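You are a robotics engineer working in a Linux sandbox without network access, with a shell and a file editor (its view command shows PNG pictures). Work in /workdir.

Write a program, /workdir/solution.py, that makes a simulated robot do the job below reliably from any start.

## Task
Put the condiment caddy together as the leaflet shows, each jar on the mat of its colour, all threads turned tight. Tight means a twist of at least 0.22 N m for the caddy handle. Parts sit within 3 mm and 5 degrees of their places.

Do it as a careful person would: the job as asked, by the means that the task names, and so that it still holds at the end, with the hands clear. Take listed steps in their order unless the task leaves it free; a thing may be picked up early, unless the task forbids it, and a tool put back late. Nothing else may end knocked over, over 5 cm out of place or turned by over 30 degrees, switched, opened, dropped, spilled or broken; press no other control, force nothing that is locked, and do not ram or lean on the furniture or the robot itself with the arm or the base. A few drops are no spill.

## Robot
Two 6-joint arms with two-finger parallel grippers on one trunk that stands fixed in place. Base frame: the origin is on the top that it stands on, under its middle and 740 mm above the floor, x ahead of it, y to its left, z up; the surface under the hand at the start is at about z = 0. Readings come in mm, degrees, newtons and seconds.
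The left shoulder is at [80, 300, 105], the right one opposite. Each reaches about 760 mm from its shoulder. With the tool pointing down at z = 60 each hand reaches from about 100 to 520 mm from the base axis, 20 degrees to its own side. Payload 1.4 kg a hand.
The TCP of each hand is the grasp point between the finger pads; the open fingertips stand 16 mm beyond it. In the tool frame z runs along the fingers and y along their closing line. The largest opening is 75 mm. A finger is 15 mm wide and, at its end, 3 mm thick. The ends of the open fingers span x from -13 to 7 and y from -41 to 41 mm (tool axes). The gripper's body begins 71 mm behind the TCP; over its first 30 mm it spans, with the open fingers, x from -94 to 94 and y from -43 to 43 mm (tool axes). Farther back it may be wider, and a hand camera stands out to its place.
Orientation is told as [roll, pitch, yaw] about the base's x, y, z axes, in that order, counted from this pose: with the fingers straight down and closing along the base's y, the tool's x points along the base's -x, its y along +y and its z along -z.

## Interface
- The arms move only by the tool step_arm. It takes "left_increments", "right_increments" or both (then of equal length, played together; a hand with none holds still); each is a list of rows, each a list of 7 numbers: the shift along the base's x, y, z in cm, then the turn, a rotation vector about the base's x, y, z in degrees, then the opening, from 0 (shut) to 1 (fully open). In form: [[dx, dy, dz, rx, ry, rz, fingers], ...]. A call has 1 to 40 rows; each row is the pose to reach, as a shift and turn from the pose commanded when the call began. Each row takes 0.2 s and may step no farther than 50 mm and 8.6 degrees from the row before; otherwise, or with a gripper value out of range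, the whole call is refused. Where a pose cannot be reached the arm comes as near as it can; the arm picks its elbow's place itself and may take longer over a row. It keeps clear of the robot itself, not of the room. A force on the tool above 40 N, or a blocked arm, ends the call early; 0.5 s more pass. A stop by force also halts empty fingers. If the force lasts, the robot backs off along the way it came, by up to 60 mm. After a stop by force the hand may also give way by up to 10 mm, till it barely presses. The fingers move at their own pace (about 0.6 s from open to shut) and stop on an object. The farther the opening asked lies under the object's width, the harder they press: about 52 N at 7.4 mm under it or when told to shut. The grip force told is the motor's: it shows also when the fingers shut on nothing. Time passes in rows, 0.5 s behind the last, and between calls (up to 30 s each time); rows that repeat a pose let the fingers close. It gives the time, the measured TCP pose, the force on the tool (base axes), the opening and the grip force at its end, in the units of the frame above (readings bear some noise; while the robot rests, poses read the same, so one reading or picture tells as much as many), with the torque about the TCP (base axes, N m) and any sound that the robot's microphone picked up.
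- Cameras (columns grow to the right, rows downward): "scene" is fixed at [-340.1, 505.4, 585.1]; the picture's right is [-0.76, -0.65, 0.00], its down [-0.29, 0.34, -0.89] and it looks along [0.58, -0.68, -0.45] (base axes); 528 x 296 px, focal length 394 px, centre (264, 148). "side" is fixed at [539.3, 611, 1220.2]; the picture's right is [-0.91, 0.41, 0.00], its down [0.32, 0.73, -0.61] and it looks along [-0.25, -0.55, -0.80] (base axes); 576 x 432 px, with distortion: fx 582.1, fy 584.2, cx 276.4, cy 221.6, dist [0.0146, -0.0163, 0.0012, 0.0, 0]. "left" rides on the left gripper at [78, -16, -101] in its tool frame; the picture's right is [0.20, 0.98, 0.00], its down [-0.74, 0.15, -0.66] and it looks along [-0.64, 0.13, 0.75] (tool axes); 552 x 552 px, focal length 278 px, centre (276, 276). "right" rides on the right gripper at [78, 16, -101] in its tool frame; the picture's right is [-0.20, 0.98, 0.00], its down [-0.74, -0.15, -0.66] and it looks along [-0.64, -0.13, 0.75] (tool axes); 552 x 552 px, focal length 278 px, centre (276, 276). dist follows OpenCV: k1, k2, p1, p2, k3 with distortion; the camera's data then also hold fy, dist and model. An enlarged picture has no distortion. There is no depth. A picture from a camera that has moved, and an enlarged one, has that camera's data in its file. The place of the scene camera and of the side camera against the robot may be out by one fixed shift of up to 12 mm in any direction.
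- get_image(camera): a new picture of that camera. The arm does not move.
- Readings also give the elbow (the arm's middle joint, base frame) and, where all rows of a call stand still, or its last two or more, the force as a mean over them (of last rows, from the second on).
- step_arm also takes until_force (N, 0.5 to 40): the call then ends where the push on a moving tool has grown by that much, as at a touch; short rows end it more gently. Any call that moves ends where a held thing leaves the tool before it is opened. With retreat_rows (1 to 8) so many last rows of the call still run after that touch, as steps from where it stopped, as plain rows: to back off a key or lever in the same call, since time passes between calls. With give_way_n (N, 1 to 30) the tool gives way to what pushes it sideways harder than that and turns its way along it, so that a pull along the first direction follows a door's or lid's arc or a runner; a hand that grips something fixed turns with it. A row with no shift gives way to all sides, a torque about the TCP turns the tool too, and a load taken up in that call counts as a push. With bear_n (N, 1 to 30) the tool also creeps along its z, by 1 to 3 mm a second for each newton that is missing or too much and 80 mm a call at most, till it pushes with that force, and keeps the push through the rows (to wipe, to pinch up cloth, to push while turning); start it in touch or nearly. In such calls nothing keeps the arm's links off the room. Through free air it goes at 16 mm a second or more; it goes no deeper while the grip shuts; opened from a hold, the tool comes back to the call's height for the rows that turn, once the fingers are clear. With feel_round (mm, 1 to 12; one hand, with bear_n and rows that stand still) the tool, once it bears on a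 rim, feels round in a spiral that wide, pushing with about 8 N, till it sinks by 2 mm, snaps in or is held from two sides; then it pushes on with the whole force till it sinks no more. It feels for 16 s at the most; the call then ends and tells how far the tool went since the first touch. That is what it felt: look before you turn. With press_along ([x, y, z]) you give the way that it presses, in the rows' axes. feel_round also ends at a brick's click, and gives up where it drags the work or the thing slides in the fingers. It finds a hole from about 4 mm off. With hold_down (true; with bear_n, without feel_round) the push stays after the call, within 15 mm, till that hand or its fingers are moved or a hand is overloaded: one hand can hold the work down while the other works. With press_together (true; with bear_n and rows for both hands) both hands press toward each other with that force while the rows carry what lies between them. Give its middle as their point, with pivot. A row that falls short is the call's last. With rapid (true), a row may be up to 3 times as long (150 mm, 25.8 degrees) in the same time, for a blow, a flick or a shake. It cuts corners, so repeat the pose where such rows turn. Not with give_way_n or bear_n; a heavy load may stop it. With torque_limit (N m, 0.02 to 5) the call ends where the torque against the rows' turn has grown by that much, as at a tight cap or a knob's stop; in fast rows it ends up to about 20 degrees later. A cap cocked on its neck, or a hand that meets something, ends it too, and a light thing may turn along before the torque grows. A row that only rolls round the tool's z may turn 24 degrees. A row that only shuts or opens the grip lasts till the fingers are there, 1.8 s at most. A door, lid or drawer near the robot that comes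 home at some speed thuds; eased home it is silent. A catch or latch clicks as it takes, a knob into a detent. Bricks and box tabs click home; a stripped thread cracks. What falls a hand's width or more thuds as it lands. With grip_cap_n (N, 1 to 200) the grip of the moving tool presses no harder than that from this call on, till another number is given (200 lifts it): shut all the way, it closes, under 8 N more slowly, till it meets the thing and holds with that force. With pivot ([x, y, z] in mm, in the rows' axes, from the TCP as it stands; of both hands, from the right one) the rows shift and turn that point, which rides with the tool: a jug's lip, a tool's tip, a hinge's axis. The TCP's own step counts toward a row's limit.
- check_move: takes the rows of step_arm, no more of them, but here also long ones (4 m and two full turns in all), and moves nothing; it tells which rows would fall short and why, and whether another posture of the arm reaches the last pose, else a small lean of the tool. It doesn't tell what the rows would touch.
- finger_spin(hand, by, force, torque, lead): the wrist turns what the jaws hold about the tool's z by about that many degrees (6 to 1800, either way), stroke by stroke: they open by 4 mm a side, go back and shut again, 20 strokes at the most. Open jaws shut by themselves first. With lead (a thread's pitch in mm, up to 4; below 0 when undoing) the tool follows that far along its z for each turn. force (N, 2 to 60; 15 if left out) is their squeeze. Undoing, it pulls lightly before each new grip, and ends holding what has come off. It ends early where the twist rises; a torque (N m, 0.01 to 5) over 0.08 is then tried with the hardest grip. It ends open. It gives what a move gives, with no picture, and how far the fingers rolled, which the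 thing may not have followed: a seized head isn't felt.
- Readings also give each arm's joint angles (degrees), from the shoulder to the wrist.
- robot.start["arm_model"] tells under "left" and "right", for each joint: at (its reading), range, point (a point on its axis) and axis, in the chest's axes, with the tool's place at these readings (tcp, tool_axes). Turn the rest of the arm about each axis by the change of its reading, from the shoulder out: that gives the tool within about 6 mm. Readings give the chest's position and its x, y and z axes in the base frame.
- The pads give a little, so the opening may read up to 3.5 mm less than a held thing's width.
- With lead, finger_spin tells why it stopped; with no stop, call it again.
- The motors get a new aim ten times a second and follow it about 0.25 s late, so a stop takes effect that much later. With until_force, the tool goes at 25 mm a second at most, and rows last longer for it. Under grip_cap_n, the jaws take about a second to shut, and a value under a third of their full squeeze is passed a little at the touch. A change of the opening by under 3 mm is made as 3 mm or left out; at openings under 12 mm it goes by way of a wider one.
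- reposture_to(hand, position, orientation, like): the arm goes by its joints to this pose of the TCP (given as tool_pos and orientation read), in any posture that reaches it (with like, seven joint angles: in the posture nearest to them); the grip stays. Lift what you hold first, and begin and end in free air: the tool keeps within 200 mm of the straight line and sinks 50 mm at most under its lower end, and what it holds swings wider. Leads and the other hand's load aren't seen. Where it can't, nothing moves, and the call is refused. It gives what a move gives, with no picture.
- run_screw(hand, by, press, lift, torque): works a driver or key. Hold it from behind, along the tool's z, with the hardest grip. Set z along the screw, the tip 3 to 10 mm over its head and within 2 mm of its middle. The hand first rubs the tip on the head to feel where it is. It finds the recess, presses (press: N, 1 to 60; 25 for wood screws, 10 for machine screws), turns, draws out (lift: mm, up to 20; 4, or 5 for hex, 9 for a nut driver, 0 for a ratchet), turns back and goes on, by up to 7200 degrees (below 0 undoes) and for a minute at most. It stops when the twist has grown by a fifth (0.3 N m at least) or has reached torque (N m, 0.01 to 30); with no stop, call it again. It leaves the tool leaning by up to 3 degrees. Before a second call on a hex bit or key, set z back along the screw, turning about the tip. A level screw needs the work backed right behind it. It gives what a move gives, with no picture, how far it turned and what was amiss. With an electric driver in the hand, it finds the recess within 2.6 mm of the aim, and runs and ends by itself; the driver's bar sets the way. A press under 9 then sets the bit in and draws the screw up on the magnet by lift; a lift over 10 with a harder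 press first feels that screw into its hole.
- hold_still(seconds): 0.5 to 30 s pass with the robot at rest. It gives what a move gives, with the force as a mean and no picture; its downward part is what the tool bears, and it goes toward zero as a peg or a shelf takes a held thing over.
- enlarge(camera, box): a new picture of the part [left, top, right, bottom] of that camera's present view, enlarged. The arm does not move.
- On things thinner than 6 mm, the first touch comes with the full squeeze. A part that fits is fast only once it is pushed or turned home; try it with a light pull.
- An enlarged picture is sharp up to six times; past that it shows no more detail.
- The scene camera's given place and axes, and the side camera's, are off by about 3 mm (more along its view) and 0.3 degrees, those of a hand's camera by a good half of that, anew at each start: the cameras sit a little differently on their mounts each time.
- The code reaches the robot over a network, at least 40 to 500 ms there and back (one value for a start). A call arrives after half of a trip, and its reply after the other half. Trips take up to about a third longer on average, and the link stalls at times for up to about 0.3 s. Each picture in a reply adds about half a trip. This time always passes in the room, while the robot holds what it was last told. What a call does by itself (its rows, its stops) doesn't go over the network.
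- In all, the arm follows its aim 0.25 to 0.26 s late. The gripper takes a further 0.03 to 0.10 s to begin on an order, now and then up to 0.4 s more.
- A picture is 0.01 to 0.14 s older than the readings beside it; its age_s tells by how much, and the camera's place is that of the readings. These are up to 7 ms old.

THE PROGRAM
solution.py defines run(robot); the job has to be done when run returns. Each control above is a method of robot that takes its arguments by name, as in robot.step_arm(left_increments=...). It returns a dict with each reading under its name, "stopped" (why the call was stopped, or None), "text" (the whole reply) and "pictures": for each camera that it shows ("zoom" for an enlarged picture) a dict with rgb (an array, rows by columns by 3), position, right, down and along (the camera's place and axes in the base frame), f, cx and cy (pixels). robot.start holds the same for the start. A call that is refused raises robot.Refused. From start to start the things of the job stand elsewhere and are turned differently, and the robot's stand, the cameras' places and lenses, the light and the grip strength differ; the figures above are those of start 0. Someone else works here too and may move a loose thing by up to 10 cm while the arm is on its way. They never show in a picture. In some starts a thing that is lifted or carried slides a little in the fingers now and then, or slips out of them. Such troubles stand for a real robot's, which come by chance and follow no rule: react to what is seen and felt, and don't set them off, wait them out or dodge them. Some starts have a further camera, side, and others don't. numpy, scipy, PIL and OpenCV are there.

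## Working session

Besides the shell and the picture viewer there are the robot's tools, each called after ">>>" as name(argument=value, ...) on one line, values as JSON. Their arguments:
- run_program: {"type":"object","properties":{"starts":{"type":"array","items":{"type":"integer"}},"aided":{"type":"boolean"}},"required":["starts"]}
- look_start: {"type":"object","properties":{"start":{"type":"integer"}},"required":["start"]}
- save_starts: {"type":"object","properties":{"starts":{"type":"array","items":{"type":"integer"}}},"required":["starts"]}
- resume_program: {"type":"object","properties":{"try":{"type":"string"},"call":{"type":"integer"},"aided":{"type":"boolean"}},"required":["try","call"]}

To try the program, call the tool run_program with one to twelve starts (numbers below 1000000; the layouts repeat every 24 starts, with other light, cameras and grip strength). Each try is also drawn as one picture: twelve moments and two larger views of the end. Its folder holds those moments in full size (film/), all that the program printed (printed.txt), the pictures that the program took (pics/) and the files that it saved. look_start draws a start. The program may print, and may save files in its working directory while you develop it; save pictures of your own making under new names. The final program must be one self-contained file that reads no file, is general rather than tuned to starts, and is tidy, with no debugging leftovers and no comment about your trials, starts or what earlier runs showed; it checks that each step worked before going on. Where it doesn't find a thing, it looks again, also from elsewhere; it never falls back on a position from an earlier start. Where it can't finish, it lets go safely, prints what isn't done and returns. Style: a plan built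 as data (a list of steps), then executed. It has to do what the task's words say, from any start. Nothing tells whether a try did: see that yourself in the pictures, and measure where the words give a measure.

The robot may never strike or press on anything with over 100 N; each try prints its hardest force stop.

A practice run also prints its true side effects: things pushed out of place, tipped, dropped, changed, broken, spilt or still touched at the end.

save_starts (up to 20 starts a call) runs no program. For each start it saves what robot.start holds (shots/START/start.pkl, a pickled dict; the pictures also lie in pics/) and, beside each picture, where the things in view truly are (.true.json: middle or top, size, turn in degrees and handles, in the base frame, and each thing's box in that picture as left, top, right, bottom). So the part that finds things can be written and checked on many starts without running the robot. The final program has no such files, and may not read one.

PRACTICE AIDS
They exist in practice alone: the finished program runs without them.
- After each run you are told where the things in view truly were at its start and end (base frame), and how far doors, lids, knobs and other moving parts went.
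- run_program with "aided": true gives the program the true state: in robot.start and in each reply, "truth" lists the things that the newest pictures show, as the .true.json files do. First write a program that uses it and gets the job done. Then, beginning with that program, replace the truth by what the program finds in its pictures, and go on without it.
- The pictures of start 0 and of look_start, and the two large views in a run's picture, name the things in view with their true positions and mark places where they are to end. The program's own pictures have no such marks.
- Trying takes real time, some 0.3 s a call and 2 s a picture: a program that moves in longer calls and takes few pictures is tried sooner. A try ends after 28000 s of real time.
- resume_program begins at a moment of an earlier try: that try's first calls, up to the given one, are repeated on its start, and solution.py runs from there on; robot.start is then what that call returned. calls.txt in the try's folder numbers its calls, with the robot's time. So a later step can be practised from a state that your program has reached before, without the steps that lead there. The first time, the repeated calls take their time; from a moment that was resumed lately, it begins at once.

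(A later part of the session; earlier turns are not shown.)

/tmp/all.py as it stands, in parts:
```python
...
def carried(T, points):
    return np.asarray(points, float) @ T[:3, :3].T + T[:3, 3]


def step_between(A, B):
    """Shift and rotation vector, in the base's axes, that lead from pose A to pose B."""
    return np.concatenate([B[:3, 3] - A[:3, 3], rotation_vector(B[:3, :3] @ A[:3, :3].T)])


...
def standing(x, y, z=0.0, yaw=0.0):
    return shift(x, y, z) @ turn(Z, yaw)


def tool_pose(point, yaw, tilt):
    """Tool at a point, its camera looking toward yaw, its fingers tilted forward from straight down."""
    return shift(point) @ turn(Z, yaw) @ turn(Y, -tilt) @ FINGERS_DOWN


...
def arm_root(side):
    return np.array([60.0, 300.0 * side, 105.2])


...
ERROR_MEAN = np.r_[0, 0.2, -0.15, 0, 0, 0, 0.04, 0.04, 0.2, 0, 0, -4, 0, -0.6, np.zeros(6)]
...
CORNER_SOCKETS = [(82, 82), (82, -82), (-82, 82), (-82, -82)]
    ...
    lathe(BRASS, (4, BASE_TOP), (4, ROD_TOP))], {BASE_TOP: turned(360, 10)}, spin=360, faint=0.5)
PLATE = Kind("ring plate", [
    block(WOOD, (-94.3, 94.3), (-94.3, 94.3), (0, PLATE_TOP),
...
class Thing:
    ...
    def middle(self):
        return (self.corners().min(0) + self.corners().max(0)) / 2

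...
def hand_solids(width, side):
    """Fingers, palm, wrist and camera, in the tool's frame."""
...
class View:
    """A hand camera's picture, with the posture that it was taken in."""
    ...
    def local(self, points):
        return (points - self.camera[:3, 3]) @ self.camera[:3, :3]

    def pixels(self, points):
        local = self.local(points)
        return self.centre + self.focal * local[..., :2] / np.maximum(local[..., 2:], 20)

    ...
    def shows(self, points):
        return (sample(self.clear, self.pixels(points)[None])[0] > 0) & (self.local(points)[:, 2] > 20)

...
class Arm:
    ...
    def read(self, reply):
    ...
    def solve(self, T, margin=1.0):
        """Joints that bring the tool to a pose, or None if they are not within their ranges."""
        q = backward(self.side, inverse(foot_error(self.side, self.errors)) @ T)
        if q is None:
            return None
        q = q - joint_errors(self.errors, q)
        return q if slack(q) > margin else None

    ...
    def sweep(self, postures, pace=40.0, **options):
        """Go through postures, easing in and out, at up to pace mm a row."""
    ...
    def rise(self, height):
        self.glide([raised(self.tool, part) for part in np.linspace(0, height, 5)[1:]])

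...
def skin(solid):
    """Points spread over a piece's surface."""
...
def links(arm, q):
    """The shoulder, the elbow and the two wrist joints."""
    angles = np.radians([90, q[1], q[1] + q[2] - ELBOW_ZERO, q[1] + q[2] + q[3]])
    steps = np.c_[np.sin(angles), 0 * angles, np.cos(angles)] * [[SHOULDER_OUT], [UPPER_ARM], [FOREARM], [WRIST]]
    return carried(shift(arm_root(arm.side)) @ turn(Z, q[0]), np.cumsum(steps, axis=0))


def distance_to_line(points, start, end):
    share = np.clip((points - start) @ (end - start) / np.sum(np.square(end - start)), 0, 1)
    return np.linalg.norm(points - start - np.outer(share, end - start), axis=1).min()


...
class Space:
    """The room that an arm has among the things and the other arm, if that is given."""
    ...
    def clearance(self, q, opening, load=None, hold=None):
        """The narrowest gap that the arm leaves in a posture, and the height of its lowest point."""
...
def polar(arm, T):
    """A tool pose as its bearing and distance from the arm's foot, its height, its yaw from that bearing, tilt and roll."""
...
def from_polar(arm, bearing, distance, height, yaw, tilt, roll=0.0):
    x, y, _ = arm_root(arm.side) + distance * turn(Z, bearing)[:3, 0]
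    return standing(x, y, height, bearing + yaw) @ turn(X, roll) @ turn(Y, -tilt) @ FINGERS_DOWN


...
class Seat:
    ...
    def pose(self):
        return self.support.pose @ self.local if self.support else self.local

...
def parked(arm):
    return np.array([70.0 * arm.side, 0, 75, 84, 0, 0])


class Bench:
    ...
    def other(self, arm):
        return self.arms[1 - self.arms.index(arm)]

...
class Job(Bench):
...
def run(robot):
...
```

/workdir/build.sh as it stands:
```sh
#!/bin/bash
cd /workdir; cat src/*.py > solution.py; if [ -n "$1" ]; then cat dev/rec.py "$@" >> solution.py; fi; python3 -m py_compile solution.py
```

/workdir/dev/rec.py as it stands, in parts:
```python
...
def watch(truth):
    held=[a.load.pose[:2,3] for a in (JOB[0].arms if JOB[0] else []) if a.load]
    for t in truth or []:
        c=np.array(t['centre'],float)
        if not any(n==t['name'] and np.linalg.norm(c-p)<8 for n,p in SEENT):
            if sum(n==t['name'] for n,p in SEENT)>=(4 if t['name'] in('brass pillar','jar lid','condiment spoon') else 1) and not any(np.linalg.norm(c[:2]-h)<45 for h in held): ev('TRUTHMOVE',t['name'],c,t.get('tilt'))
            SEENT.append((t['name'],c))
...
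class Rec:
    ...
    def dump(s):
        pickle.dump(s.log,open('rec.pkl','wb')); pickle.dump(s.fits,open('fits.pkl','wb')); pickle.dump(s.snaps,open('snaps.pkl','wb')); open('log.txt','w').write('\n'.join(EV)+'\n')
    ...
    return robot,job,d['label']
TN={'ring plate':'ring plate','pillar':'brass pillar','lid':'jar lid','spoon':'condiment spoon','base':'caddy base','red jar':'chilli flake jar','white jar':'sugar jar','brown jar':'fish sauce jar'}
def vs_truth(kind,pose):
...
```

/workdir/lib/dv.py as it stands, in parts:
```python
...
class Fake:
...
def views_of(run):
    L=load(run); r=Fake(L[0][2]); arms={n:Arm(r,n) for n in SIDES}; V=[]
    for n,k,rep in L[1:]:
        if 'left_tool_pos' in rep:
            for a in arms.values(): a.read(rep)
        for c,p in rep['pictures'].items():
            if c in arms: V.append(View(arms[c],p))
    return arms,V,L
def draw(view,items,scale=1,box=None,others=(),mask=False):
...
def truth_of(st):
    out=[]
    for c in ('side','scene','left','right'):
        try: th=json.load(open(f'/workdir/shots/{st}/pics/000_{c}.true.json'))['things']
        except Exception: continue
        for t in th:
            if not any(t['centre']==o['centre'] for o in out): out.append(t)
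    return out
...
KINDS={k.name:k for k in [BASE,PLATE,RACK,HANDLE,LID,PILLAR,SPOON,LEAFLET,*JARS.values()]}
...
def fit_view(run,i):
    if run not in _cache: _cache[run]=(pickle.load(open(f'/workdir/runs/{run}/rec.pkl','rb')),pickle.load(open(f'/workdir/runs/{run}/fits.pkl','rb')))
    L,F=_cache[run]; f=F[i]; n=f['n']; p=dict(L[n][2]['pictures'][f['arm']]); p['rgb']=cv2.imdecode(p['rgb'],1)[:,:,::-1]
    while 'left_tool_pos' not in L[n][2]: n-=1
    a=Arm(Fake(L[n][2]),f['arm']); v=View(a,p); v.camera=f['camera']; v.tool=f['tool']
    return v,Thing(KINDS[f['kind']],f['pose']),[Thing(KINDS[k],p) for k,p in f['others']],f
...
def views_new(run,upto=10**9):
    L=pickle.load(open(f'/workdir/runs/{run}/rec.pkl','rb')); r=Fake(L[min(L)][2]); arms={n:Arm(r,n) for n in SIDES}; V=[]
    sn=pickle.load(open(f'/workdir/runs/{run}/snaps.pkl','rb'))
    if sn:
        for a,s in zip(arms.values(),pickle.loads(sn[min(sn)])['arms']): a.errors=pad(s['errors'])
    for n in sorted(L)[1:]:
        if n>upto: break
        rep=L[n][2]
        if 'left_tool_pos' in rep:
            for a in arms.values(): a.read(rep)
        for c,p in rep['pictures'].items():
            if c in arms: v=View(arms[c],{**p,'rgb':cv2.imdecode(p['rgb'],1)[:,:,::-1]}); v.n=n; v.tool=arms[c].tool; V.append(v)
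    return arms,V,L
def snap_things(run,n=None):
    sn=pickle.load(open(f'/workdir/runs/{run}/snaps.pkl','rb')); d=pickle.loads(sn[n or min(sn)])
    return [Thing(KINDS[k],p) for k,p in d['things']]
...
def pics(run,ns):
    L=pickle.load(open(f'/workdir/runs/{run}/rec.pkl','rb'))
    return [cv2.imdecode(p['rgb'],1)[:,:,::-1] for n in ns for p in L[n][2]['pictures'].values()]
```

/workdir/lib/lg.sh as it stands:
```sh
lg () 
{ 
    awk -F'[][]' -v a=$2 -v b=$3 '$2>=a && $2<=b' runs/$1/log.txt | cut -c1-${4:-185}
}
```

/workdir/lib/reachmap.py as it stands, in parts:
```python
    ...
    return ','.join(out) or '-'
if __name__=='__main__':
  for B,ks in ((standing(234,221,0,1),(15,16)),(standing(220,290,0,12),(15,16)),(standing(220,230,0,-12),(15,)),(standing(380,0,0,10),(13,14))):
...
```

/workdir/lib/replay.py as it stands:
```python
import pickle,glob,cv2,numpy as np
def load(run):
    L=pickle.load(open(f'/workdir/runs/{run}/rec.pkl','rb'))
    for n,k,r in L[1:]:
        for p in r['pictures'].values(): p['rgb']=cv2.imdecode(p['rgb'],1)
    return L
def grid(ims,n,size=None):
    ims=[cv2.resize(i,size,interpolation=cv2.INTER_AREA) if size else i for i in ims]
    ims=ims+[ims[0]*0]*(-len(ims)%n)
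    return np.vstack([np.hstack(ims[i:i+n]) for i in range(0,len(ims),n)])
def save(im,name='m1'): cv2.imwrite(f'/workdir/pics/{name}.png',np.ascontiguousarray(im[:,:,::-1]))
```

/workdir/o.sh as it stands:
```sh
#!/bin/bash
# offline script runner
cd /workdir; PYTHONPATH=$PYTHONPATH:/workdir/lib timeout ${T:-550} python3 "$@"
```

```bash
cd /workdir
cat > lib/drops.py <<'E'
from dv import *
import re,os
TN={'ring plate':'ring plate','pillar':'brass pillar','lid':'jar lid','spoon':'condiment spoon','red jar':'chilli flake jar','white jar':'sugar jar','brown jar':'fish sauce jar'}
def build(run,span=70):
    """cases of a stress run, as small pickles"""
    L=pickle.load(open(f'/workdir/runs/{run}/rec.pkl','rb')); sn=pickle.load(open(f'/workdir/runs/{run}/snaps.pkl','rb'))
    log=open(f'/workdir/runs/{run}/log.txt').read()
    for n,s in sn.items():
        d=pickle.loads(s)
        if d['label']!='dropped': continue
        k=[a['load'] for a in d['arms'] if a['load'] is not None][0]
        ends=[int(m) for m in re.findall(r'\[(\d+)\] (?:CARRY|TROUBLE no|FAILED)',log) if int(m)>n]
        end=ends[0] if ends else max(L)
        state=None; shots=[]; truth=[]
        for m in range(n,end+1):
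            r=L[m][2]
            if 'left_tool_pos' in r: state={a:b for a,b in r.items() if a not in('pictures','truth','text')}
            for c,p in r['pictures'].items(): shots.append((m,c,p,state))
            for t in r.get('truth') or []:
                if m>n+1: truth=[x for x in truth if np.linalg.norm(np.subtract(x['centre'],t['centre']))>8]+[t]
        os.makedirs('/workdir/cases',exist_ok=True)
        pickle.dump(dict(snap=d,k=k,shots=shots,truth=truth),open(f'/workdir/cases/{run}_{n}.pkl','wb'))
def case(name):
    c=pickle.load(open(f'/workdir/cases/{name}.pkl','rb')); d=c['snap']
    job=Job(Fake(c['shots'][0][3])); job.things=[Thing(KINDS[k],p) for k,p in d['things']]; job.caddy=[job.things[i] for i in d['caddy']]
    for a,s in zip(job.arms,d['arms']): a.errors=s['errors']
    lost=job.things.pop(c['k']); V=[]
    for m,cam,p,state in c['shots']:
        a=job.arms[cam=='right']; a.read(state); v=View(a,{**p,'rgb':cv2.imdecode(p['rgb'],1)[:,:,::-1]}); v.n=m; V.append(v)
    tr=[t for t in c['truth'] if t['name']==TN.get(lost.kind.name) and all(np.linalg.norm(o.middle()-t['centre'])>9 for o in job.things if o.kind is lost.kind)]
    return job,lost,V,(tr[0] if tr else None)
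def names(): return sorted(os.path.basename(f)[:-4] for f in glob.glob('/workdir/cases/*.pkl'))
if __name__=='__main__':
    for r in sys.argv[1:]: build(os.path.basename(r))
E
./o.sh lib/drops.py runs/026_*; cat > /tmp/a.py <<'E'
from drops import *
for n in names():
    job,lost,V,t=case(n); print(n,lost.kind.name,len(V),t and {k:t[k] for k in t if k not in('name','box','handles','size')})
E
./o.sh /tmp/a.py
```

```text
026_start24_185 green jar 5 None
026_start24_220 brown jar 5 {'centre': [361.0, -220.0, 57.0], 'yaw': -150.0, 'tilt': 0, 'foot_top_z': [22.0, 92.0]}
026_start24_251 red jar 5 {'centre': [253.0, -410.0, 35.0], 'yaw': 150.0, 'tilt': 0, 'foot_top_z': [0.0, 70.0]}
026_start24_366 lid 37 None
026_start24_540 spoon 27 {'centre': [435.0, -436.0, 31.0], 'yaw': 45.0, 'tilt': 80, 'foot_top_z': [9.0, 53.0]}
026_start25_96 pillar 30 {'centre': [391.0, -411.0, 50.0], 'yaw': -125.0, 'tilt': 0, 'foot_top_z': [28.0, 72.0]}
026_start26_235 ring plate 28 {'centre': [372.0, 403.0, 16.0], 'yaw': 38.0, 'tilt': 3, 'foot_top_z': [0.0, 33.0]}
026_start27_101 pillar 5 {'centre': [309.0, 175.0, 9.0], 'yaw': -125.0, 'tilt': 90, 'foot_top_z': [-3.0, 21.0]}
026_start27_142 pillar 36 {'centre': [353.0, -281.0, 37.0], 'yaw': -171.0, 'tilt': 90, 'foot_top_z': [25.0, 49.0]}
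026_start28_192 ring plate 8 {'centre': [431.0, 20.0, 29.0], 'yaw': 6.0, 'tilt': 11, 'foot_top_z': [0.0, 57.0]}
026_start28_248 green jar 5 None
026_start28_280 brown jar 10 {'centre': [356.0, 345.0, 26.0], 'yaw': 159.0, 'tilt': 90, 'foot_top_z': [-2.0, 54.0]}
026_start28_352 red jar 8 {'centre': [234.0, -304.0, 35.0], 'yaw': 38.0, 'tilt': 0, 'foot_top_z': [0.0, 70.0]}
026_start28_403 white jar 5 {'centre': [300.0, -167.0, 57.0], 'yaw': 159.0, 'tilt': 0, 'foot_top_z': [22.0, 92.0]}
026_start28_452 lid 8 {'centre': [314.0, -608.0, 15.0], 'yaw': 62.0, 'tilt': 0, 'foot_top_z': [0.0, 30.0]}
026_start28_500 lid 8 {'centre': [314.0, -608.0, 15.0], 'yaw': 62.0, 'tilt': 0, 'foot_top_z': [0.0, 30.0]}
026_start28_651 spoon 8 {'centre': [297.0, -438.0, 5.0], 'yaw': 23.0, 'tilt': 90, 'foot_top_z': [-1.0, 11.0]}
026_start30_240 ring plate 28 {'centre': [440.0, 512.0, 51.0], 'yaw': 136.0, 'tilt': 26, 'foot_top_z': [0.0, 102.0]}
026_start30_97 pillar 8 {'centre': [285.0, 4.0, 9.0], 'yaw': 34.0, 'tilt': 90, 'foot_top_z': [-3.0, 22.0]}
026_start33_180 ring plate 5 {'centre': [352.0, 255.0, 30.0], 'yaw': 83.0, 'tilt': 10, 'foot_top_z': [0.0, 61.0]}
026_start33_224 green jar 5 None
026_start33_258 brown jar 5 {'centre': [277.0, 264.0, 57.0], 'yaw': 32.0, 'tilt': 0, 'foot_top_z': [22.0, 92.0]}
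026_start33_293 red jar 5 {'centre': [190.0, 177.0, 57.0], 'yaw': 133.0, 'tilt': 0, 'foot_top_z': [22.0, 92.0]}
026_start33_324 white jar 8 {'centre': [479.0, 169.0, 35.0], 'yaw': 108.0, 'tilt': 0, 'foot_top_z': [0.0, 70.0]}
026_start33_463 spoon 8 {'centre': [404.0, -147.0, 69.0], 'yaw': -90.0, 'tilt': 0, 'foot_top_z': [8.0, 129.0]}
026_start33_518 spoon 8 {'centre': [355.0, 177.0, 5.0], 'yaw': 6.0, 'tilt': 90, 'foot_top_z': [0.0, 11.0]}
026_start34_128 pillar 5 {'centre': [127.0, -147.0, 9.0], 'yaw': -35.0, 'tilt': 90, 'foot_top_z': [-4.0, 22.0]}
026_start34_231 green jar 8 None
026_start34_336 lid 5 None
026_start34_371 lid 5 {'centre': [386.0, -231.0, 100.0], 'yaw': 56.0, 'tilt': 0, 'foot_top_z': [85.0, 115.0]}
026_start34_403 lid 5 {'centre': [293.0, -146.0, 104.0], 'yaw': -148.0, 'tilt': 14, 'foot_top_z': [81.0, 127.0]}
026_start34_443 lid 8 {'centre': [492.0, -664.0, 15.0], 'yaw': -62.0, 'tilt': 0, 'foot_top_z': [0.0, 30.0]}
026_start34_537 spoon 7 {'centre': [363.0, -358.0, 5.0], 'yaw': -120.0, 'tilt': 90, 'foot_top_z': [-2.0, 12.0]}
026_start34_582 spoon 5 {'centre': [197.0, -289.0, 23.0], 'yaw': 85.0, 'tilt': 94, 'foot_top_z': [11.0, 36.0]}
```

```bash
cd /workdir && . lib/lg.sh; lg 026_start33 518 612 | grep -vE "rows  at|^\[[0-9]+\]     (rack|handle)" | cut -c1-170 | head -50; cat > /tmp/a.py <<'E'
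from drops import *
ims=[]
for n in ['026_start24_540','026_start27_142','026_start34_582','026_start33_518','026_start25_96']:
    job,lost,V,t=case(n); c=np.array(t['centre'])
    vs=[v for v in V if v.shows(c[None])[0]]
    vs=V[:3]+sorted([v for v in vs if v not in V[:3]],key=lambda v:np.linalg.norm(v.local(c)))[:3]
    for v in vs:
        x,y=v.pixels(c).astype(int); h=int(75*v.focal/v.local(c)[2])
        x,y=np.clip([x,y],0,552); h=min(h,250)
        im=cv2.resize(draw(v,[],1,(x-h,y-h,x+h,y+h)),(260,260),interpolation=cv2.INTER_CUBIC); cv2.putText(im,f'{n[9:]} {v.n}',(3,14),0,.5,(0,255,255)); ims.append(im)
    while len(ims)%6: ims.append(0*ims[0])
save(grid(ims,6))
E
./o.sh /tmp/a.py
```

```text
[518] DROPPED spoon from [317.4 161.8 190. ] rel base [ 84. -60.] w0
[518] LANDED condiment spoon [355.0, 177.0, 5.0] rel [122. -45.   5.] tilt 90
[518] SNAP dropped t=1220
[518] TROUBLE dropped
[536] confirm spoon [361.4 116.2   5.6] True
[536] stock 6 views; missing []
[536]     spoon [ 405.8 -104.3    8.8] -90 0 err [ 1.7 -0.2  0. ] tilt 0 yaw 0
[536]     spoon [361.4 116.2   5.6] -174 90 err [-2.4 -1.1  0.7] tilt 90 yaw -180
[536] CARRY spoon 3 r 13.3 [ 406. -104.] [392. -30.  50.  -0.] [600.  10.  50.   0.] 
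[539]   fit#158 rack  q1.00 moved [-3.2  1.3  0.  -0.  -0.  -0.7] at [ 378.6 -109.3    0.7] 
[539]   fit#159 spoon  q0.78 moved [-0.1 -1.5 -0.  -0.1  0.4  0. ] at [ 402.6 -104.7    8.8] err [-1.3 -0.5  0.1] tilt 0 yaw -0
[541]     r 8 rows {'until_force': 12.0} at [ 396.6 -103.1  111.8] miss [-0.2  1.3 -0.8  0.2  0.2  0.1] F [ 0.  -1.4  1. ] T [0. 3. 5.] w35.1 
[542]   fit#160 rack  q0.77 moved [ 0.8 -0.7 -1.9 -0.1 -0.   0.4] at [ 379.4 -110.1   -1.1] 
[542]   fit#161 spoon  q0.70 moved [ 0.1  1.1  0.  -0.1 -0.1 -0. ] at [ 403.5 -104.2    7. ] err [-0.4  0.3 -1.8] tilt 0 yaw 0
[545]   fit#162 spoon held q0.79 moved [ 0.  -0.3  0.3 -0.1 -0.  -0.8] at [ 402.4 -105.    33.1] err [-0.2  0.5 -0.7] tilt 1 yaw -1 | STEADY [-0.  -0.5  0.  -0.1 -0.  -0.
[546] TRUTHMOVE condiment spoon [166. 303. 251.] 13
[546] NOTE None []
[547]   fit#163 spoon held q0.81 moved [-0.  -0.2 -0.4  0.2  0.  -0.3] at [166.6 314.  190.9] err [-3.1 -0.2 -1.8] tilt 13 yaw -1 | STEADY [ 0.1 -0.  -0.  -0.   0.2 -0.4]
[547]   fit#164 ring plate  q0.00 moved [-0. -0.  0. -0.  0. -0.] at [232.9 218.8  49.8] err [-0.1 -1.2  1.2] tilt 0 yaw -0
[547] TROUBLE the ring plate is not where it should be
[548] NOTE None []
[549] TRUTHMOVE condiment spoon [147. 255.  62.] 90
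[550] NOTE stopped in row 1 (left hand): the arm was blocked (forearm on the other arm); the commanded pose is now the measured one ['stops so far: 1', 'stopped in row 1 
[550] TROUBLE the right arm was stopped: stopped in row 1 (left hand): the arm was blocked (forearm on the other arm); the commanded pose is now the measured one
[561] confirm spoon [222.7 160.   61.7] False
[561] stock 2 views; missing ['spoon']
[561]     spoon [361.4 116.2   5.6] -174 90 err [-2.4 -1.1  0.7] tilt 90 yaw -180
[607] confirm spoon [109.2 292.6  60.8] True
[607] stock 20 views; missing []
[607]     spoon [361.9 115.5   4.6] -174 90 err [-2.  -1.9 -0.3] tilt 90 yaw -180
[607]     spoon [109.2 292.6  60.8] 43 90 err [-1.6 -1.4 -1.3] tilt 90 yaw 1
[607] TROUBLE no hand can bring a spoon to its place
```

View /workdir/pics/m1.png

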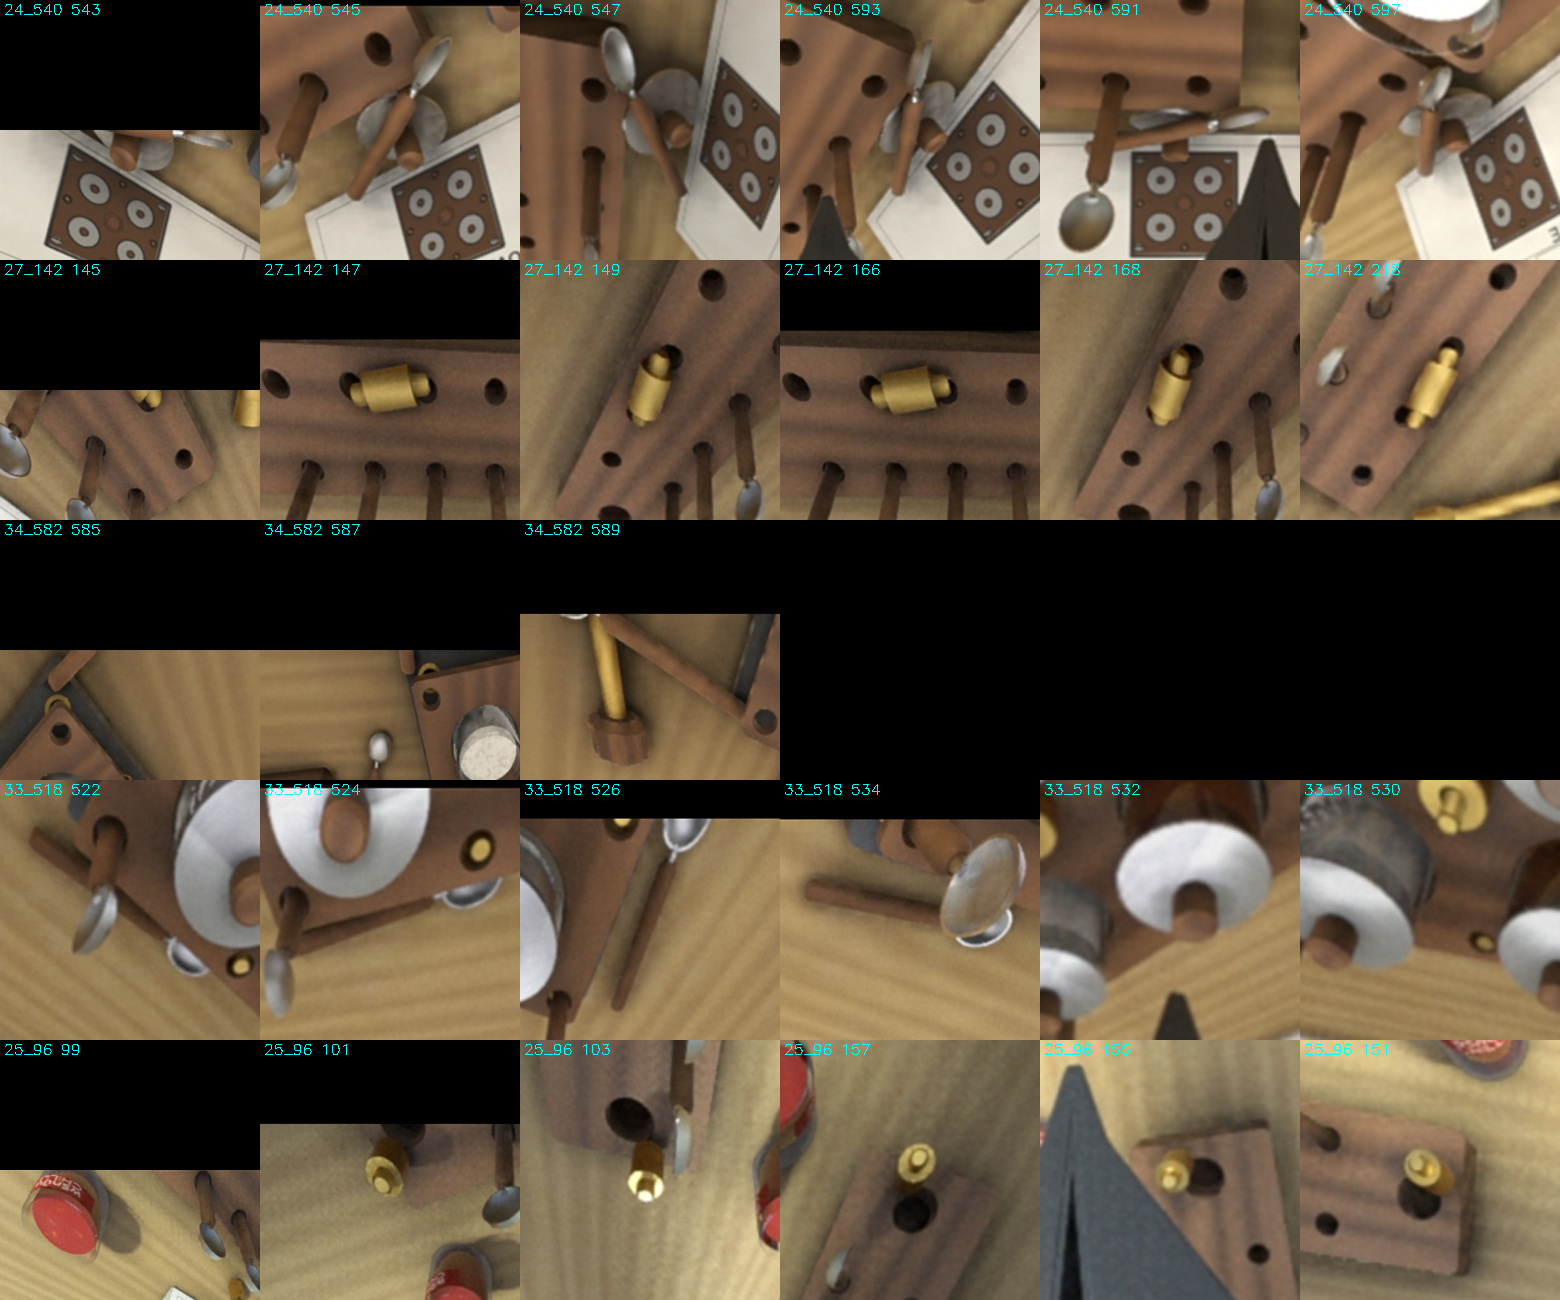

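```bash
cd /workdir && . lib/lg.sh; lg 026_start33 545 552 330; cat > /tmp/a.py <<'E'
from drops import *
L=pickle.load(open('/workdir/runs/026_start33/rec.pkl','rb'))
for n in (537,538,546,548,549,550):
    r=L[n][2]; print(n,L[n][0],len(list(L[n][1].values())[0]),[l[:300] for l in r['text'].split('\n') if 'sound' in l or 'reach' in l or 'stopped' in l or 'joint' in l or 'elbow' in l or 'tool_pos' in l])
ims=pics('026_start33',[547]); save(grid([np.ascontiguousarray(i) for i in ims],1))
E
./o.sh /tmp/a.py; grep CARRY runs/026_start33/log.txt runs/024_start9/log.txt | grep spoon | cut -c1-150
```

```text
[545]   fit#162 spoon held q0.79 moved [ 0.  -0.3  0.3 -0.1 -0.  -0.8] at [ 402.4 -105.    33.1] err [-0.2  0.5 -0.7] tilt 1 yaw -1 | STEADY [-0.  -0.5  0.  -0.1 -0.  -0.8] err [-0.2  0.5 -1. ] tilt 1 yaw -1
[546] TRUTHMOVE condiment spoon [166. 303. 251.] 13
[546] NOTE None []
[546]     r 27 rows  at [162.2 284.5 290.7] miss [ 13.   -7.6 107.6  12.6  -2.   -2.1] F [0.1 0.7 1.2] T [-6.  1. -3.] w20.3 
[547]   fit#163 spoon held q0.81 moved [-0.  -0.2 -0.4  0.2  0.  -0.3] at [166.6 314.  190.9] err [-3.1 -0.2 -1.8] tilt 13 yaw -1 | STEADY [ 0.1 -0.  -0.  -0.   0.2 -0.4] err [-3.2 -0.2 -1.4] tilt 13 yaw -1
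[547]   fit#164 ring plate  q0.00 moved [-0. -0.  0. -0.  0. -0.] at [232.9 218.8  49.8] err [-0.1 -1.2  1.2] tilt 0 yaw -0
[547] TROUBLE the ring plate is not where it should be
[548] NOTE None []
[548]     r 6 rows  at [161.6 285.7 291.6] miss [ -0.6   1.2 -11.2  -0.7   0.1   0.2] F [-0.3 -1.5 -1.2] T [ 1.  1. -1.] w20.3 
[549] TRUTHMOVE condiment spoon [147. 255.  62.] 90
[549]     r 2 rows  at [166.  283.5 291.8] miss [ 4.3 -2.2  0.2 -0.4  0.  -0.7] F [ 0.9 -3.5 -1.8] T [-4.  7.  0.] w34.2 
[550] NOTE stopped in row 1 (left hand): the arm was blocked (forearm on the other arm); the commanded pose is now the measured one ['stops so far: 1', 'stopped in row 1 (left hand): the arm was blocked (forearm on the other arm); the commanded pose is now the measured one']
[550] TROUBLE the right arm was stopped: stopped in row 1 (left hand): the arm was blocked (forearm on the other arm); the commanded pose is now the measured one
[551]     r 5 rows  at [169.6 279.4 301.7] miss [  2.6  -3.6 -30.   -5.4   0.9  -0.5] F [-0.6 -5.2 -5.9] T [16.  1. 10.] w34.2 
[552]     r 30 rows  at [ 151.3 -571.2  277.1] miss [-2.9  3.1 30.1 -5.2 -1.6  0.6] F [ 0.  -1.2  2.7] T [3. 0. 0.] w34.2 
537 step_arm 20 ['left_tool_pos: [157.4, 567.5, 249.4]', 'left_joint angles: [-70.1, -0.5, 0.0, 75.7, 83.7, 89.7, -0.4]', 'left_elbow: [66.0, 317.1, 369.0]', 'right_tool_pos: [154.7, -567.2, 253.4]', 'right_joint angles: [-70.6, -0.2, 0.0, 74.3, 84.9, 89.7, -0.6]', 'right_elbow: [66.2, -318.0, 369.3]', "left joints allow a turn about the tool's z of: [120.0, -120.0]"]
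538 step_arm 17 ['left_tool_pos: [157.4, 567.5, 249.6]', 'left_joint angles: [-70.1, -0.5, 0.0, 75.7, 83.7, 89.7, -0.4]', 'left_elbow: [66.0, 317.1, 369.0]', 'right_tool_pos: [401.9, -102.1, 172.2]', 'right_joint angles: [39.0, -1.7, 0.0, 105.5, 34.1, 118.8, 28.8]', 'right_elbow: [69.9, -292.0, 369.0]', "right joints allow a turn about the tool's z of: [90.0, -150.0]"]
546 step_arm 27 ['left_tool_pos: [157.0, 567.6, 250.1]', 'left_joint angles: [-70.2, -0.5, 0.0, 75.6, 83.7, 89.7, -0.4]', 'left_elbow: [66.0, 317.1, 369.0]', 'right_tool_pos: [169.3, 278.7, 299.7]', 'right_joint angles: [76.9, 40.8, 0.0, 27.6, 49.6, 80.1, -5.2]', 'right_elbow: [104.0, -112.0, 305.0]', 'right hand out of reach, approached as far as the arm can: row 23 (row 23: the arm would meet the other arm; short by 18.0 mm and 2.0 degrees)', "right joints allow a turn about the tool's z of: [120.0, 0.0]"]
548 step_arm 6 ['left_tool_pos: [157.0, 567.6, 250.2]', 'left_joint angles: [-70.2, -0.5, 0.0, 75.6, 83.7, 89.7, -0.4]', 'left_elbow: [66.0, 317.1, 369.0]', 'right_tool_pos: [168.8, 280.0, 300.6]', 'right_joint angles: [77.0, 38.1, 0.0, 33.5, 45.2, 80.1, -5.2]', 'right_elbow: [100.9, -122.1, 313.1]', 'right hand out of reach, approached as far as the arm can: row 5 (row 5: the arm would meet the other arm; short by 4.0 mm and 0.0 degrees)', "right joints allow a turn about the tool's z of: [120.0, 0.0]"]
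549 step_arm 2 ['left_tool_pos: [157.0, 567.6, 250.2]', 'left_joint angles: [-70.2, -0.5, 0.0, 75.6, 83.7, 89.7, -0.4]', 'left_elbow: [66.0, 317.1, 369.0]', 'right_tool_pos: [173.1, 277.8, 300.7]', 'right_joint angles: [76.6, 38.4, 0.0, 32.5, 46.2, 80.2, -5.2]', 'right_elbow: [102.8, -121.1, 312.0]', "right joints allow a turn about the tool's z of: [120.0, -110.0]"]
550 step_arm 5 ['left_tool_pos: [157.3, 567.5, 250.2]', 'left_joint angles: [-70.2, -0.5, 0.0, 75.6, 83.7, 89.7, -0.5]', 'left_elbow: [66.0, 317.1, 369.0]', 'right_tool_pos: [174.1, 277.3, 300.4]', 'right_joint angles: [76.5, 38.4, 0.0, 32.5, 46.3, 80.3, -5.2]', 'right_elbow: [102.8, -121.1, 312.0]', "right joints allow a turn about the tool's z of: [120.0, -110.0]", 'stopped in row 1 (left hand): the arm was blocked (forearm on the other arm); the commanded pose is now the measured one']
runs/026_start33/log.txt:[430] CARRY spoon 1 l 8.3 [406. -20.] [469.  43.  20.  -0.] [251.   1.  20.  -0.] 
runs/026_start33/log.txt:[450] CARRY spoon 2 r 10.3 [ 406. -146.] [375. -24.  30.  -0.] [505.   2.  30.   0.] 
runs/026_start33/log.txt:[482] CARRY spoon 2 l 8.4 [405. -62.] [496.  47.  30.  -1.] [299.   3.  30.  -0.] 
runs/026_start33/log.txt:[506] CARRY spoon 3 r 13.6 [ 406. -146.] [374. -24.  50.   0.] [601.  10.  50.  -0.] 
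runs/026_start33/log.txt:[536] CARRY spoon 3 r 13.3 [ 406. -104.] [392. -30.  50.  -0.] [600.  10.  50.   0.] grep: runs/024_start9/log.txt: No such file or directory
```

View /workdir/pics/m1.png

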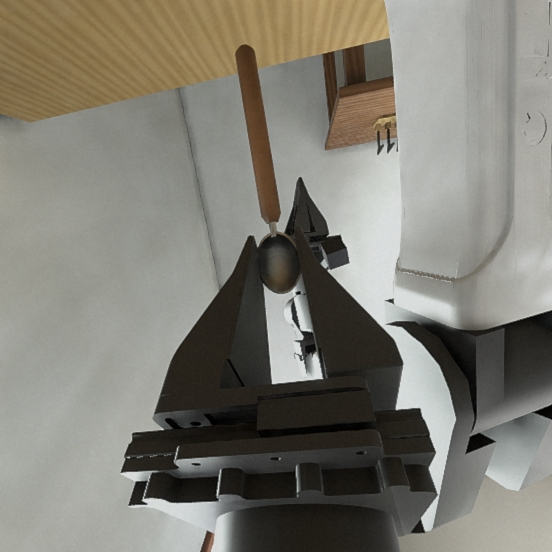

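```bash
cd /workdir && cat lib/offplan.py lib/dryall.py; cat > /tmp/a.py <<'E'
from drops import *
from offplan import *
L=pickle.load(open('/workdir/runs/026_start33/rec.pkl','rb'))
job,lost,V,t=case('026_start33_518')
l,r=job.arms
for n in (546,548,549,550,551):
    for a in job.arms: a.read(L[n][2])
    j=links(l,l.q); tool=r.tool
    print(n,'clear',Space(r,l,[]).clearance(r.q,20),[round(distance_to_line(carried(tool,skin(s)),*j[:2])) for s in hand_solids(20,-1)], 'links',[round(distance_to_line(np.linspace(a,b,20),*j[:2])) for a,b in zip(links(r,r.q),links(r,r.q)[1:])])
import subprocess
print(subprocess.run("grep -l 'would meet' runs/*/log.txt; grep -c 'NOTE None' runs/02[2-6]*/log.txt | grep -v ':0'",shell=True,capture_output=True,text=True).stdout)
E
./o.sh /tmp/a.py
```

```text
import sys; sys.path.insert(0,'/workdir/lib')
from dv import *
def job_from(start,things):
    j=Job(Fake(start)); j.things=[Thing(KINDS[k],p) for k,p in things]; j.caddy=[j.things[0]]
    for a in j.arms: a.q=parked(a)
    return j
def dry(j,steps=None,routes=True):
    tot=time.time()
    for step in steps or PLAN:
        for n in range(4):
            seat=Seat(j.caddy[0],step.seat,step.rims,ROUND if step.then else step.kind.spin,bool(step.then)); t=time.time()
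            try: c=j.choose(step,seat)
            except Trouble as e: print('  !!',step.text,e); break
            a=c.arm; tk=c.take@inverse(c.hold); pt=c.seat.pose@inverse(c.hold); t1=time.time()-t; t=time.time(); note=''
            if routes:
                try:
                    j.other(a).q=parked(j.other(a)); a.opening=a.width=c.width+13
                    q=a.solve_leaning(raised(tk,58)); route(Space(a,j.other(a),j.things),q); a.q=a.solve(raised(tk,28)); a.load=c.thing; a.hold=c.hold; a.opening=a.width=c.width
                    q=a.solve_leaning(raised(pt,c.seat.rims[0]+24)); route(Space(a,j.other(a),j.others(c.thing)),q)
                except Trouble as e: note='!! '+str(e)
                a.load=None; q=a.solve_leaning(raised(pt,60)); a.q=q if q is not None else a.solve_leaning(raised(pt,38))
            home=c.seat.support is j.caddy[0]
            print('  ',step.text[:16].ljust(16),a.name[0],'%.1f'%c.cost,polar(a,tk)[[1,3,4]].round(),polar(a,pt)[[1,3,4]].round(),'' if home else f'spot {c.seat.pose[:2,3].round()}','%.1fs %.1fs'%(t1,time.time()-t),note,flush=True)
            c.thing.pose=c.seat.pose
            if home: j.caddy.append(c.thing); break
    print('  total %.0fs'%(time.time()-tot))
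import sys; sys.path.insert(0,'/workdir/lib')
from offplan import *
st=pickle.load(open('/workdir/shots/0/start.pkl','rb'))
for run in sys.argv[2:]:
    print(run); th=snap_things(run); j=job_from(st,[(t.kind.name,t.pose) for t in th]); k=int(sys.argv[1])
    for step in PLAN[:k]:
        t=[t for t in j.loose() if t.kind is step.kind][0]; t.pose=j.caddy[0].pose@step.seat; j.caddy.append(t)
    dry(j,PLAN[k:])
546 clear (np.float64(19.16470580252674), np.float64(243.79456180927647)) [108, 109, 111, 81, 79, 76, 69, 105, 161] links [431, 257, 198]
548 clear (np.float64(18.899295952657994), np.float64(241.53707693780427)) [107, 108, 110, 80, 79, 76, 70, 105, 160] links [441, 257, 198]
549 clear (np.float64(22.533944007056633), np.float64(242.6451113611861)) [112, 113, 115, 84, 83, 80, 73, 108, 163] links [440, 259, 201]
550 clear (np.float64(23.083331210174805), np.float64(242.5950200056826)) [113, 114, 116, 86, 84, 80, 74, 109, 164] links [440, 260, 202]
551 clear (np.float64(29.717623686777998), np.float64(251.32291524319965)) [116, 118, 120, 89, 88, 86, 82, 115, 167] links [439, 267, 208]
runs/022_start9/log.txt:2
runs/025_start9/log.txt:1
runs/026_start33/log.txt:2
```

```bash
cd /workdir && cat > /tmp/a.py <<'E'
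from drops import *
for s in range(12):
    tr=truth_of(s); b=[t for t in tr if t['name']=='caddy base'][0]
    B=standing(*b['centre'][:2],0,b['yaw'])
    print(s,b['centre'][:2],b['yaw'],[[round(math.dist(carried(B,(*c,0))[:2],arm_root(k)[:2])) for k in (1,-1)] for c in CORNER_SOCKETS])
for r in ['022_start9','025_start9','026_start33']:
    print(r,snap_things(r)[0].pose[:2,3])
E
./o.sh /tmp/a.py; grep -h "NOTE None" -A1 runs/022_start9/log.txt runs/025_start9/log.txt | cut -c1-170
```

```text
0 [318.0, -266.0] 1.0 [[589, 358], [731, 345], [516, 209], [673, 184]]
1 [370.0, -55.0] 76.0 [[358, 426], [505, 510], [465, 280], [586, 397]]
2 [315.0, 155.0] -90.0 [[406, 503], [285, 411], [343, 634], [184, 564]]
3 [221.0, 4.0] 79.0 [[222, 412], [346, 450], [367, 248], [453, 307]]
4 [339.0, -117.0] -84.0 [[613, 385], [547, 226], [480, 446], [392, 318]]
5 [301.0, -276.0] -87.0 [[731, 332], [682, 175], [584, 337], [522, 185]]
6 [330.0, 273.0] -82.0 [[375, 620], [233, 520], [346, 747], [182, 667]]
7 [294.0, -223.0] -85.0 [[679, 323], [632, 160], [533, 350], [471, 210]]
8 [315.0, -115.0] -2.0 [[478, 430], [601, 349], [374, 322], [523, 200]]
9 [234.0, 221.0] 1.0 [[255, 656], [303, 510], [91, 608], [187, 447]]
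10 [342.0, -190.0] -86.0 [[676, 371], [613, 207], [539, 409], [457, 269]]
11 [249.0, -273.0] 84.0 [[497, 165], [573, 296], [654, 109], [713, 269]]
022_start9 [234.2 220. ]
025_start9 [233.6 219.6]
026_start33 [233.4 219.6]
[317] NOTE None []
[317]     l 7 rows {'until_force': 12.0} at [ 111.9 -167.5   39.8] miss [ 0.3  0.2  6.1 -0.1  0.1 -0. ] F [ 1.2 -7.   1.1] T [ 6. -1. -1.] w29.5 
--
[330] NOTE None []
[330]     l 8 rows {'until_force': 12.0} at [ 109.9 -166.8   44.5] miss [-0.4  0.7 11.6  0.  -0.1 -0.2] F [-0.4 -0.5 -0.7] T [ 1. -1. -2.] w29.5 
--
[325] NOTE None []
[325]     l 7 rows {'until_force': 12.0} at [ 107.3 -165.2   37.4] miss [-0.9 -0.4  3.9  0.3  0.1  0.1] F [-0.2 -2.6  0.5] T [3. 1. 0.] w29.5 
```

View /workdir/shots/9/pics/000_scene.png

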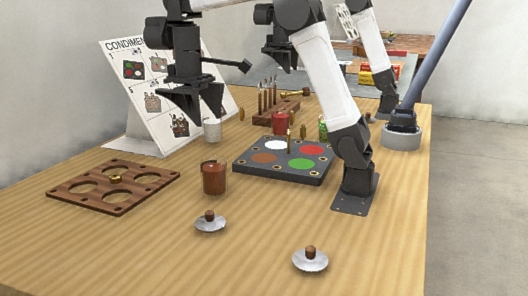

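```bash
cd /workdir && cat > dev/probe.py <<'E'
def run(robot):
    import re,random
    job=Job(robot); l,r=job.arms; rng=np.random.default_rng(1); out=[]
    for a in job.arms:
        a.opening=35; a.rise(120); a.sweep([parked(a)]); a.errors=ERROR_MEAN*0
    def probe(a,poses,label):
        rows=[[*(step_between(a.reading,T)*[.1,.1,.1,1,1,1]).tolist(),35/75] for T in poses]
        try: t=robot.check_move(**{a.name+'_increments':rows})['text']
        except robot.Refused as e: t='REFUSED '+str(e)
        out.append((label,a.name,job.other(a).q.copy(),poses,t))
        if len(out)%60==1: print(label,t[:400])
    # own arm: come in toward the foot
    r.sweep([np.array([0,25,40,84,0,0.])]); r.sweep([parked(r)]); l.sweep([np.array([0,5,70,84,0,0.])])
    n=0
    while n<150:
        z,yaw,tilt=rng.uniform(25,170),rng.uniform(-110,110),rng.choice([0,0,10,10,20,30])
        poses=[from_polar(l,0,d,z,yaw,tilt) for d in np.arange(200,44,-4.0)]
        ok=[l.solve(T) is not None for T in poses]+[False]; k=ok.index(False)
        if k<12: continue
        n+=1; probe(l,poses[:k],'self')
    # other arm
    for park in ([70,0,75,84,0,0],[90,30,30,84,0,0]):
        l.sweep([np.array(park,float)]); l.sweep([np.array(park,float)]); r.sweep([np.array([60,10,60,70,0,0.])])
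        n=0
        while n<120:
            z,tilt,x=rng.uniform(25,300),rng.choice([20,30,40,50,60]),rng.uniform(60,190)
            goal=polar(r,tool_pose(np.array([x,330,z]),80,tilt)); yaw=rng.uniform(-30,30)
            poses=[from_polar(r,goal[0],d,z,yaw,tilt) for d in np.arange(460,660,5.0)]
            ok=[r.solve(T) is not None for T in poses]+[False]; k=ok.index(False)
            if k<15 or Space(r,l,[]).clearance(r.solve(poses[k-1]),35)[0]>25: continue
            n+=1; probe(r,poses[:k],'other')
    pickle.dump(out,open('probe.pkl','wb'))
E
./build.sh dev/probe.py
```

```text
(no output)
```

>>> run_program(starts=[9], aided=true)

```text
start 9: the program ran to its end; ended at 167 s after 403 calls; force stops 0; side effects: none; picture: runs/027_start9/film.png
truly, at the start (base frame, mm): caddy base middle [234.0, 221.0, 42.0], turned 1.0 degrees; ring plate middle [522.0, 470.0, 12.0], turned 177.0 degrees; brass pillar middle [313.0, -45.0, 22.0], turned -169.0 degrees; condiment spoon middle [404.0, -20.0, 69.0], turned -90.0 degrees; chilli flake jar middle [315.0, 45.0, 35.0], turned 87.0 degrees; jar lid middle [107.0, -163.0, 15.0], turned 177.0 degrees; brass pillar middle [246.0, 62.0, 22.0], turned 166.0 degrees; condiment spoon middle [404.0, -62.0, 69.0], turned -90.0 degrees; sugar jar middle [464.0, 164.0, 35.0], turned 99.0 degrees; jar lid middle [270.0, 531.0, 15.0], turned 176.0 degrees; brass pillar middle [206.0, -201.0, 22.0], turned -23.0 degrees; condiment spoon middle [404.0, -104.0, 69.0], turned -90.0 degrees; fish sauce jar middle [321.0, 419.0, 35.0], turned 70.0 degrees; jar lid middle [84.0, 565.0, 15.0], turned -16.0 degrees; brass pillar middle [467.0, -26.0, 22.0], turned 71.0 degrees; condiment spoon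 middle [404.0, -146.0, 69.0], turned -90.0 degrees
truly, at the end (base frame, mm): caddy base middle [234.0, 221.0, 42.0], turned 1.0 degrees; ring plate middle [522.0, 470.0, 12.0], turned 177.0 degrees; brass pillar middle [313.0, -45.0, 22.0], turned -169.0 degrees; condiment spoon middle [404.0, -20.0, 69.0], turned -90.0 degrees; chilli flake jar middle [315.0, 45.0, 35.0], turned 87.0 degrees; jar lid middle [107.0, -163.0, 15.0], turned 177.0 degrees; brass pillar middle [246.0, 62.0, 22.0], turned 166.0 degrees; condiment spoon middle [404.0, -62.0, 69.0], turned -90.0 degrees; sugar jar middle [464.0, 164.0, 35.0], turned 99.0 degrees; jar lid middle [270.0, 531.0, 15.0], turned 176.0 degrees; brass pillar middle [206.0, -201.0, 22.0], turned -23.0 degrees; condiment spoon middle [404.0, -104.0, 69.0], turned -90.0 degrees; fish sauce jar middle [321.0, 419.0, 35.0], turned 70.0 degrees; jar lid middle [84.0, 565.0, 15.0], turned -16.0 degrees; brass pillar middle [467.0, -26.0, 22.0], turned 71.0 degrees; condiment spoon middle [404.0, -146.0, 69.0], turned -90.0 degrees
self left hand would fall short: row 28, 29, 30, 31 (row 28: the arm would meet the robot's body; short by 4.0 mm and 0.0 degrees; no clear posture reaches the last pose from here)
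self left hand would fall short: row 8, 9, 10, 11, 12, 13, 14, 15, 16, 17, 18, 19, 20, 21, 22, 23, 24, 25, 26, 27, 28, 29, 30, 31, 32, 33, 34, 35, 36, 37, 38, 39 (row 8: the arm would meet the robot's body; short by 6.0 mm and 0.0 degrees; no clear posture reaches the last pose from here)
self left hand would fall short: row 29, 30, 31, 32, 33, 34, 35, 36, 37, 38, 39 (row 29: the arm would meet the robot's body; short by 4.0 mm and 0.0 degrees; no clear posture reaches the last pose from here)
other every row is in reach
other right hand would fall short: row 7, 8, 9, 10, 11, 12, 13, 14, 15, 16, 17, 18, 19, 20, 21, 22, 23, 24, 25, 26, 27, 28, 29, 30, 31, 32, 33, 34, 35, 36, 37, 38, 39, 40 (row 7: the arm would meet the robot's body; short by 7.0 mm and 0.0 degrees; no clear posture reaches the last pose from here)
other right hand would fall short: row 1, 2, 3, 4, 5, 6, 7, 8, 9, 10, 11, 12, 13, 14, 15, 16, 17, 18, 19, 20, 21, 22, 23, 24, 25, 26, 27, 28, 29, 30, 31, 32, 33, 34 (row 1: the arm would meet the robot's body; short by 68.0 mm and 1.0 degrees; no clear posture reaches the last pose from here)
other every row is in reach
```

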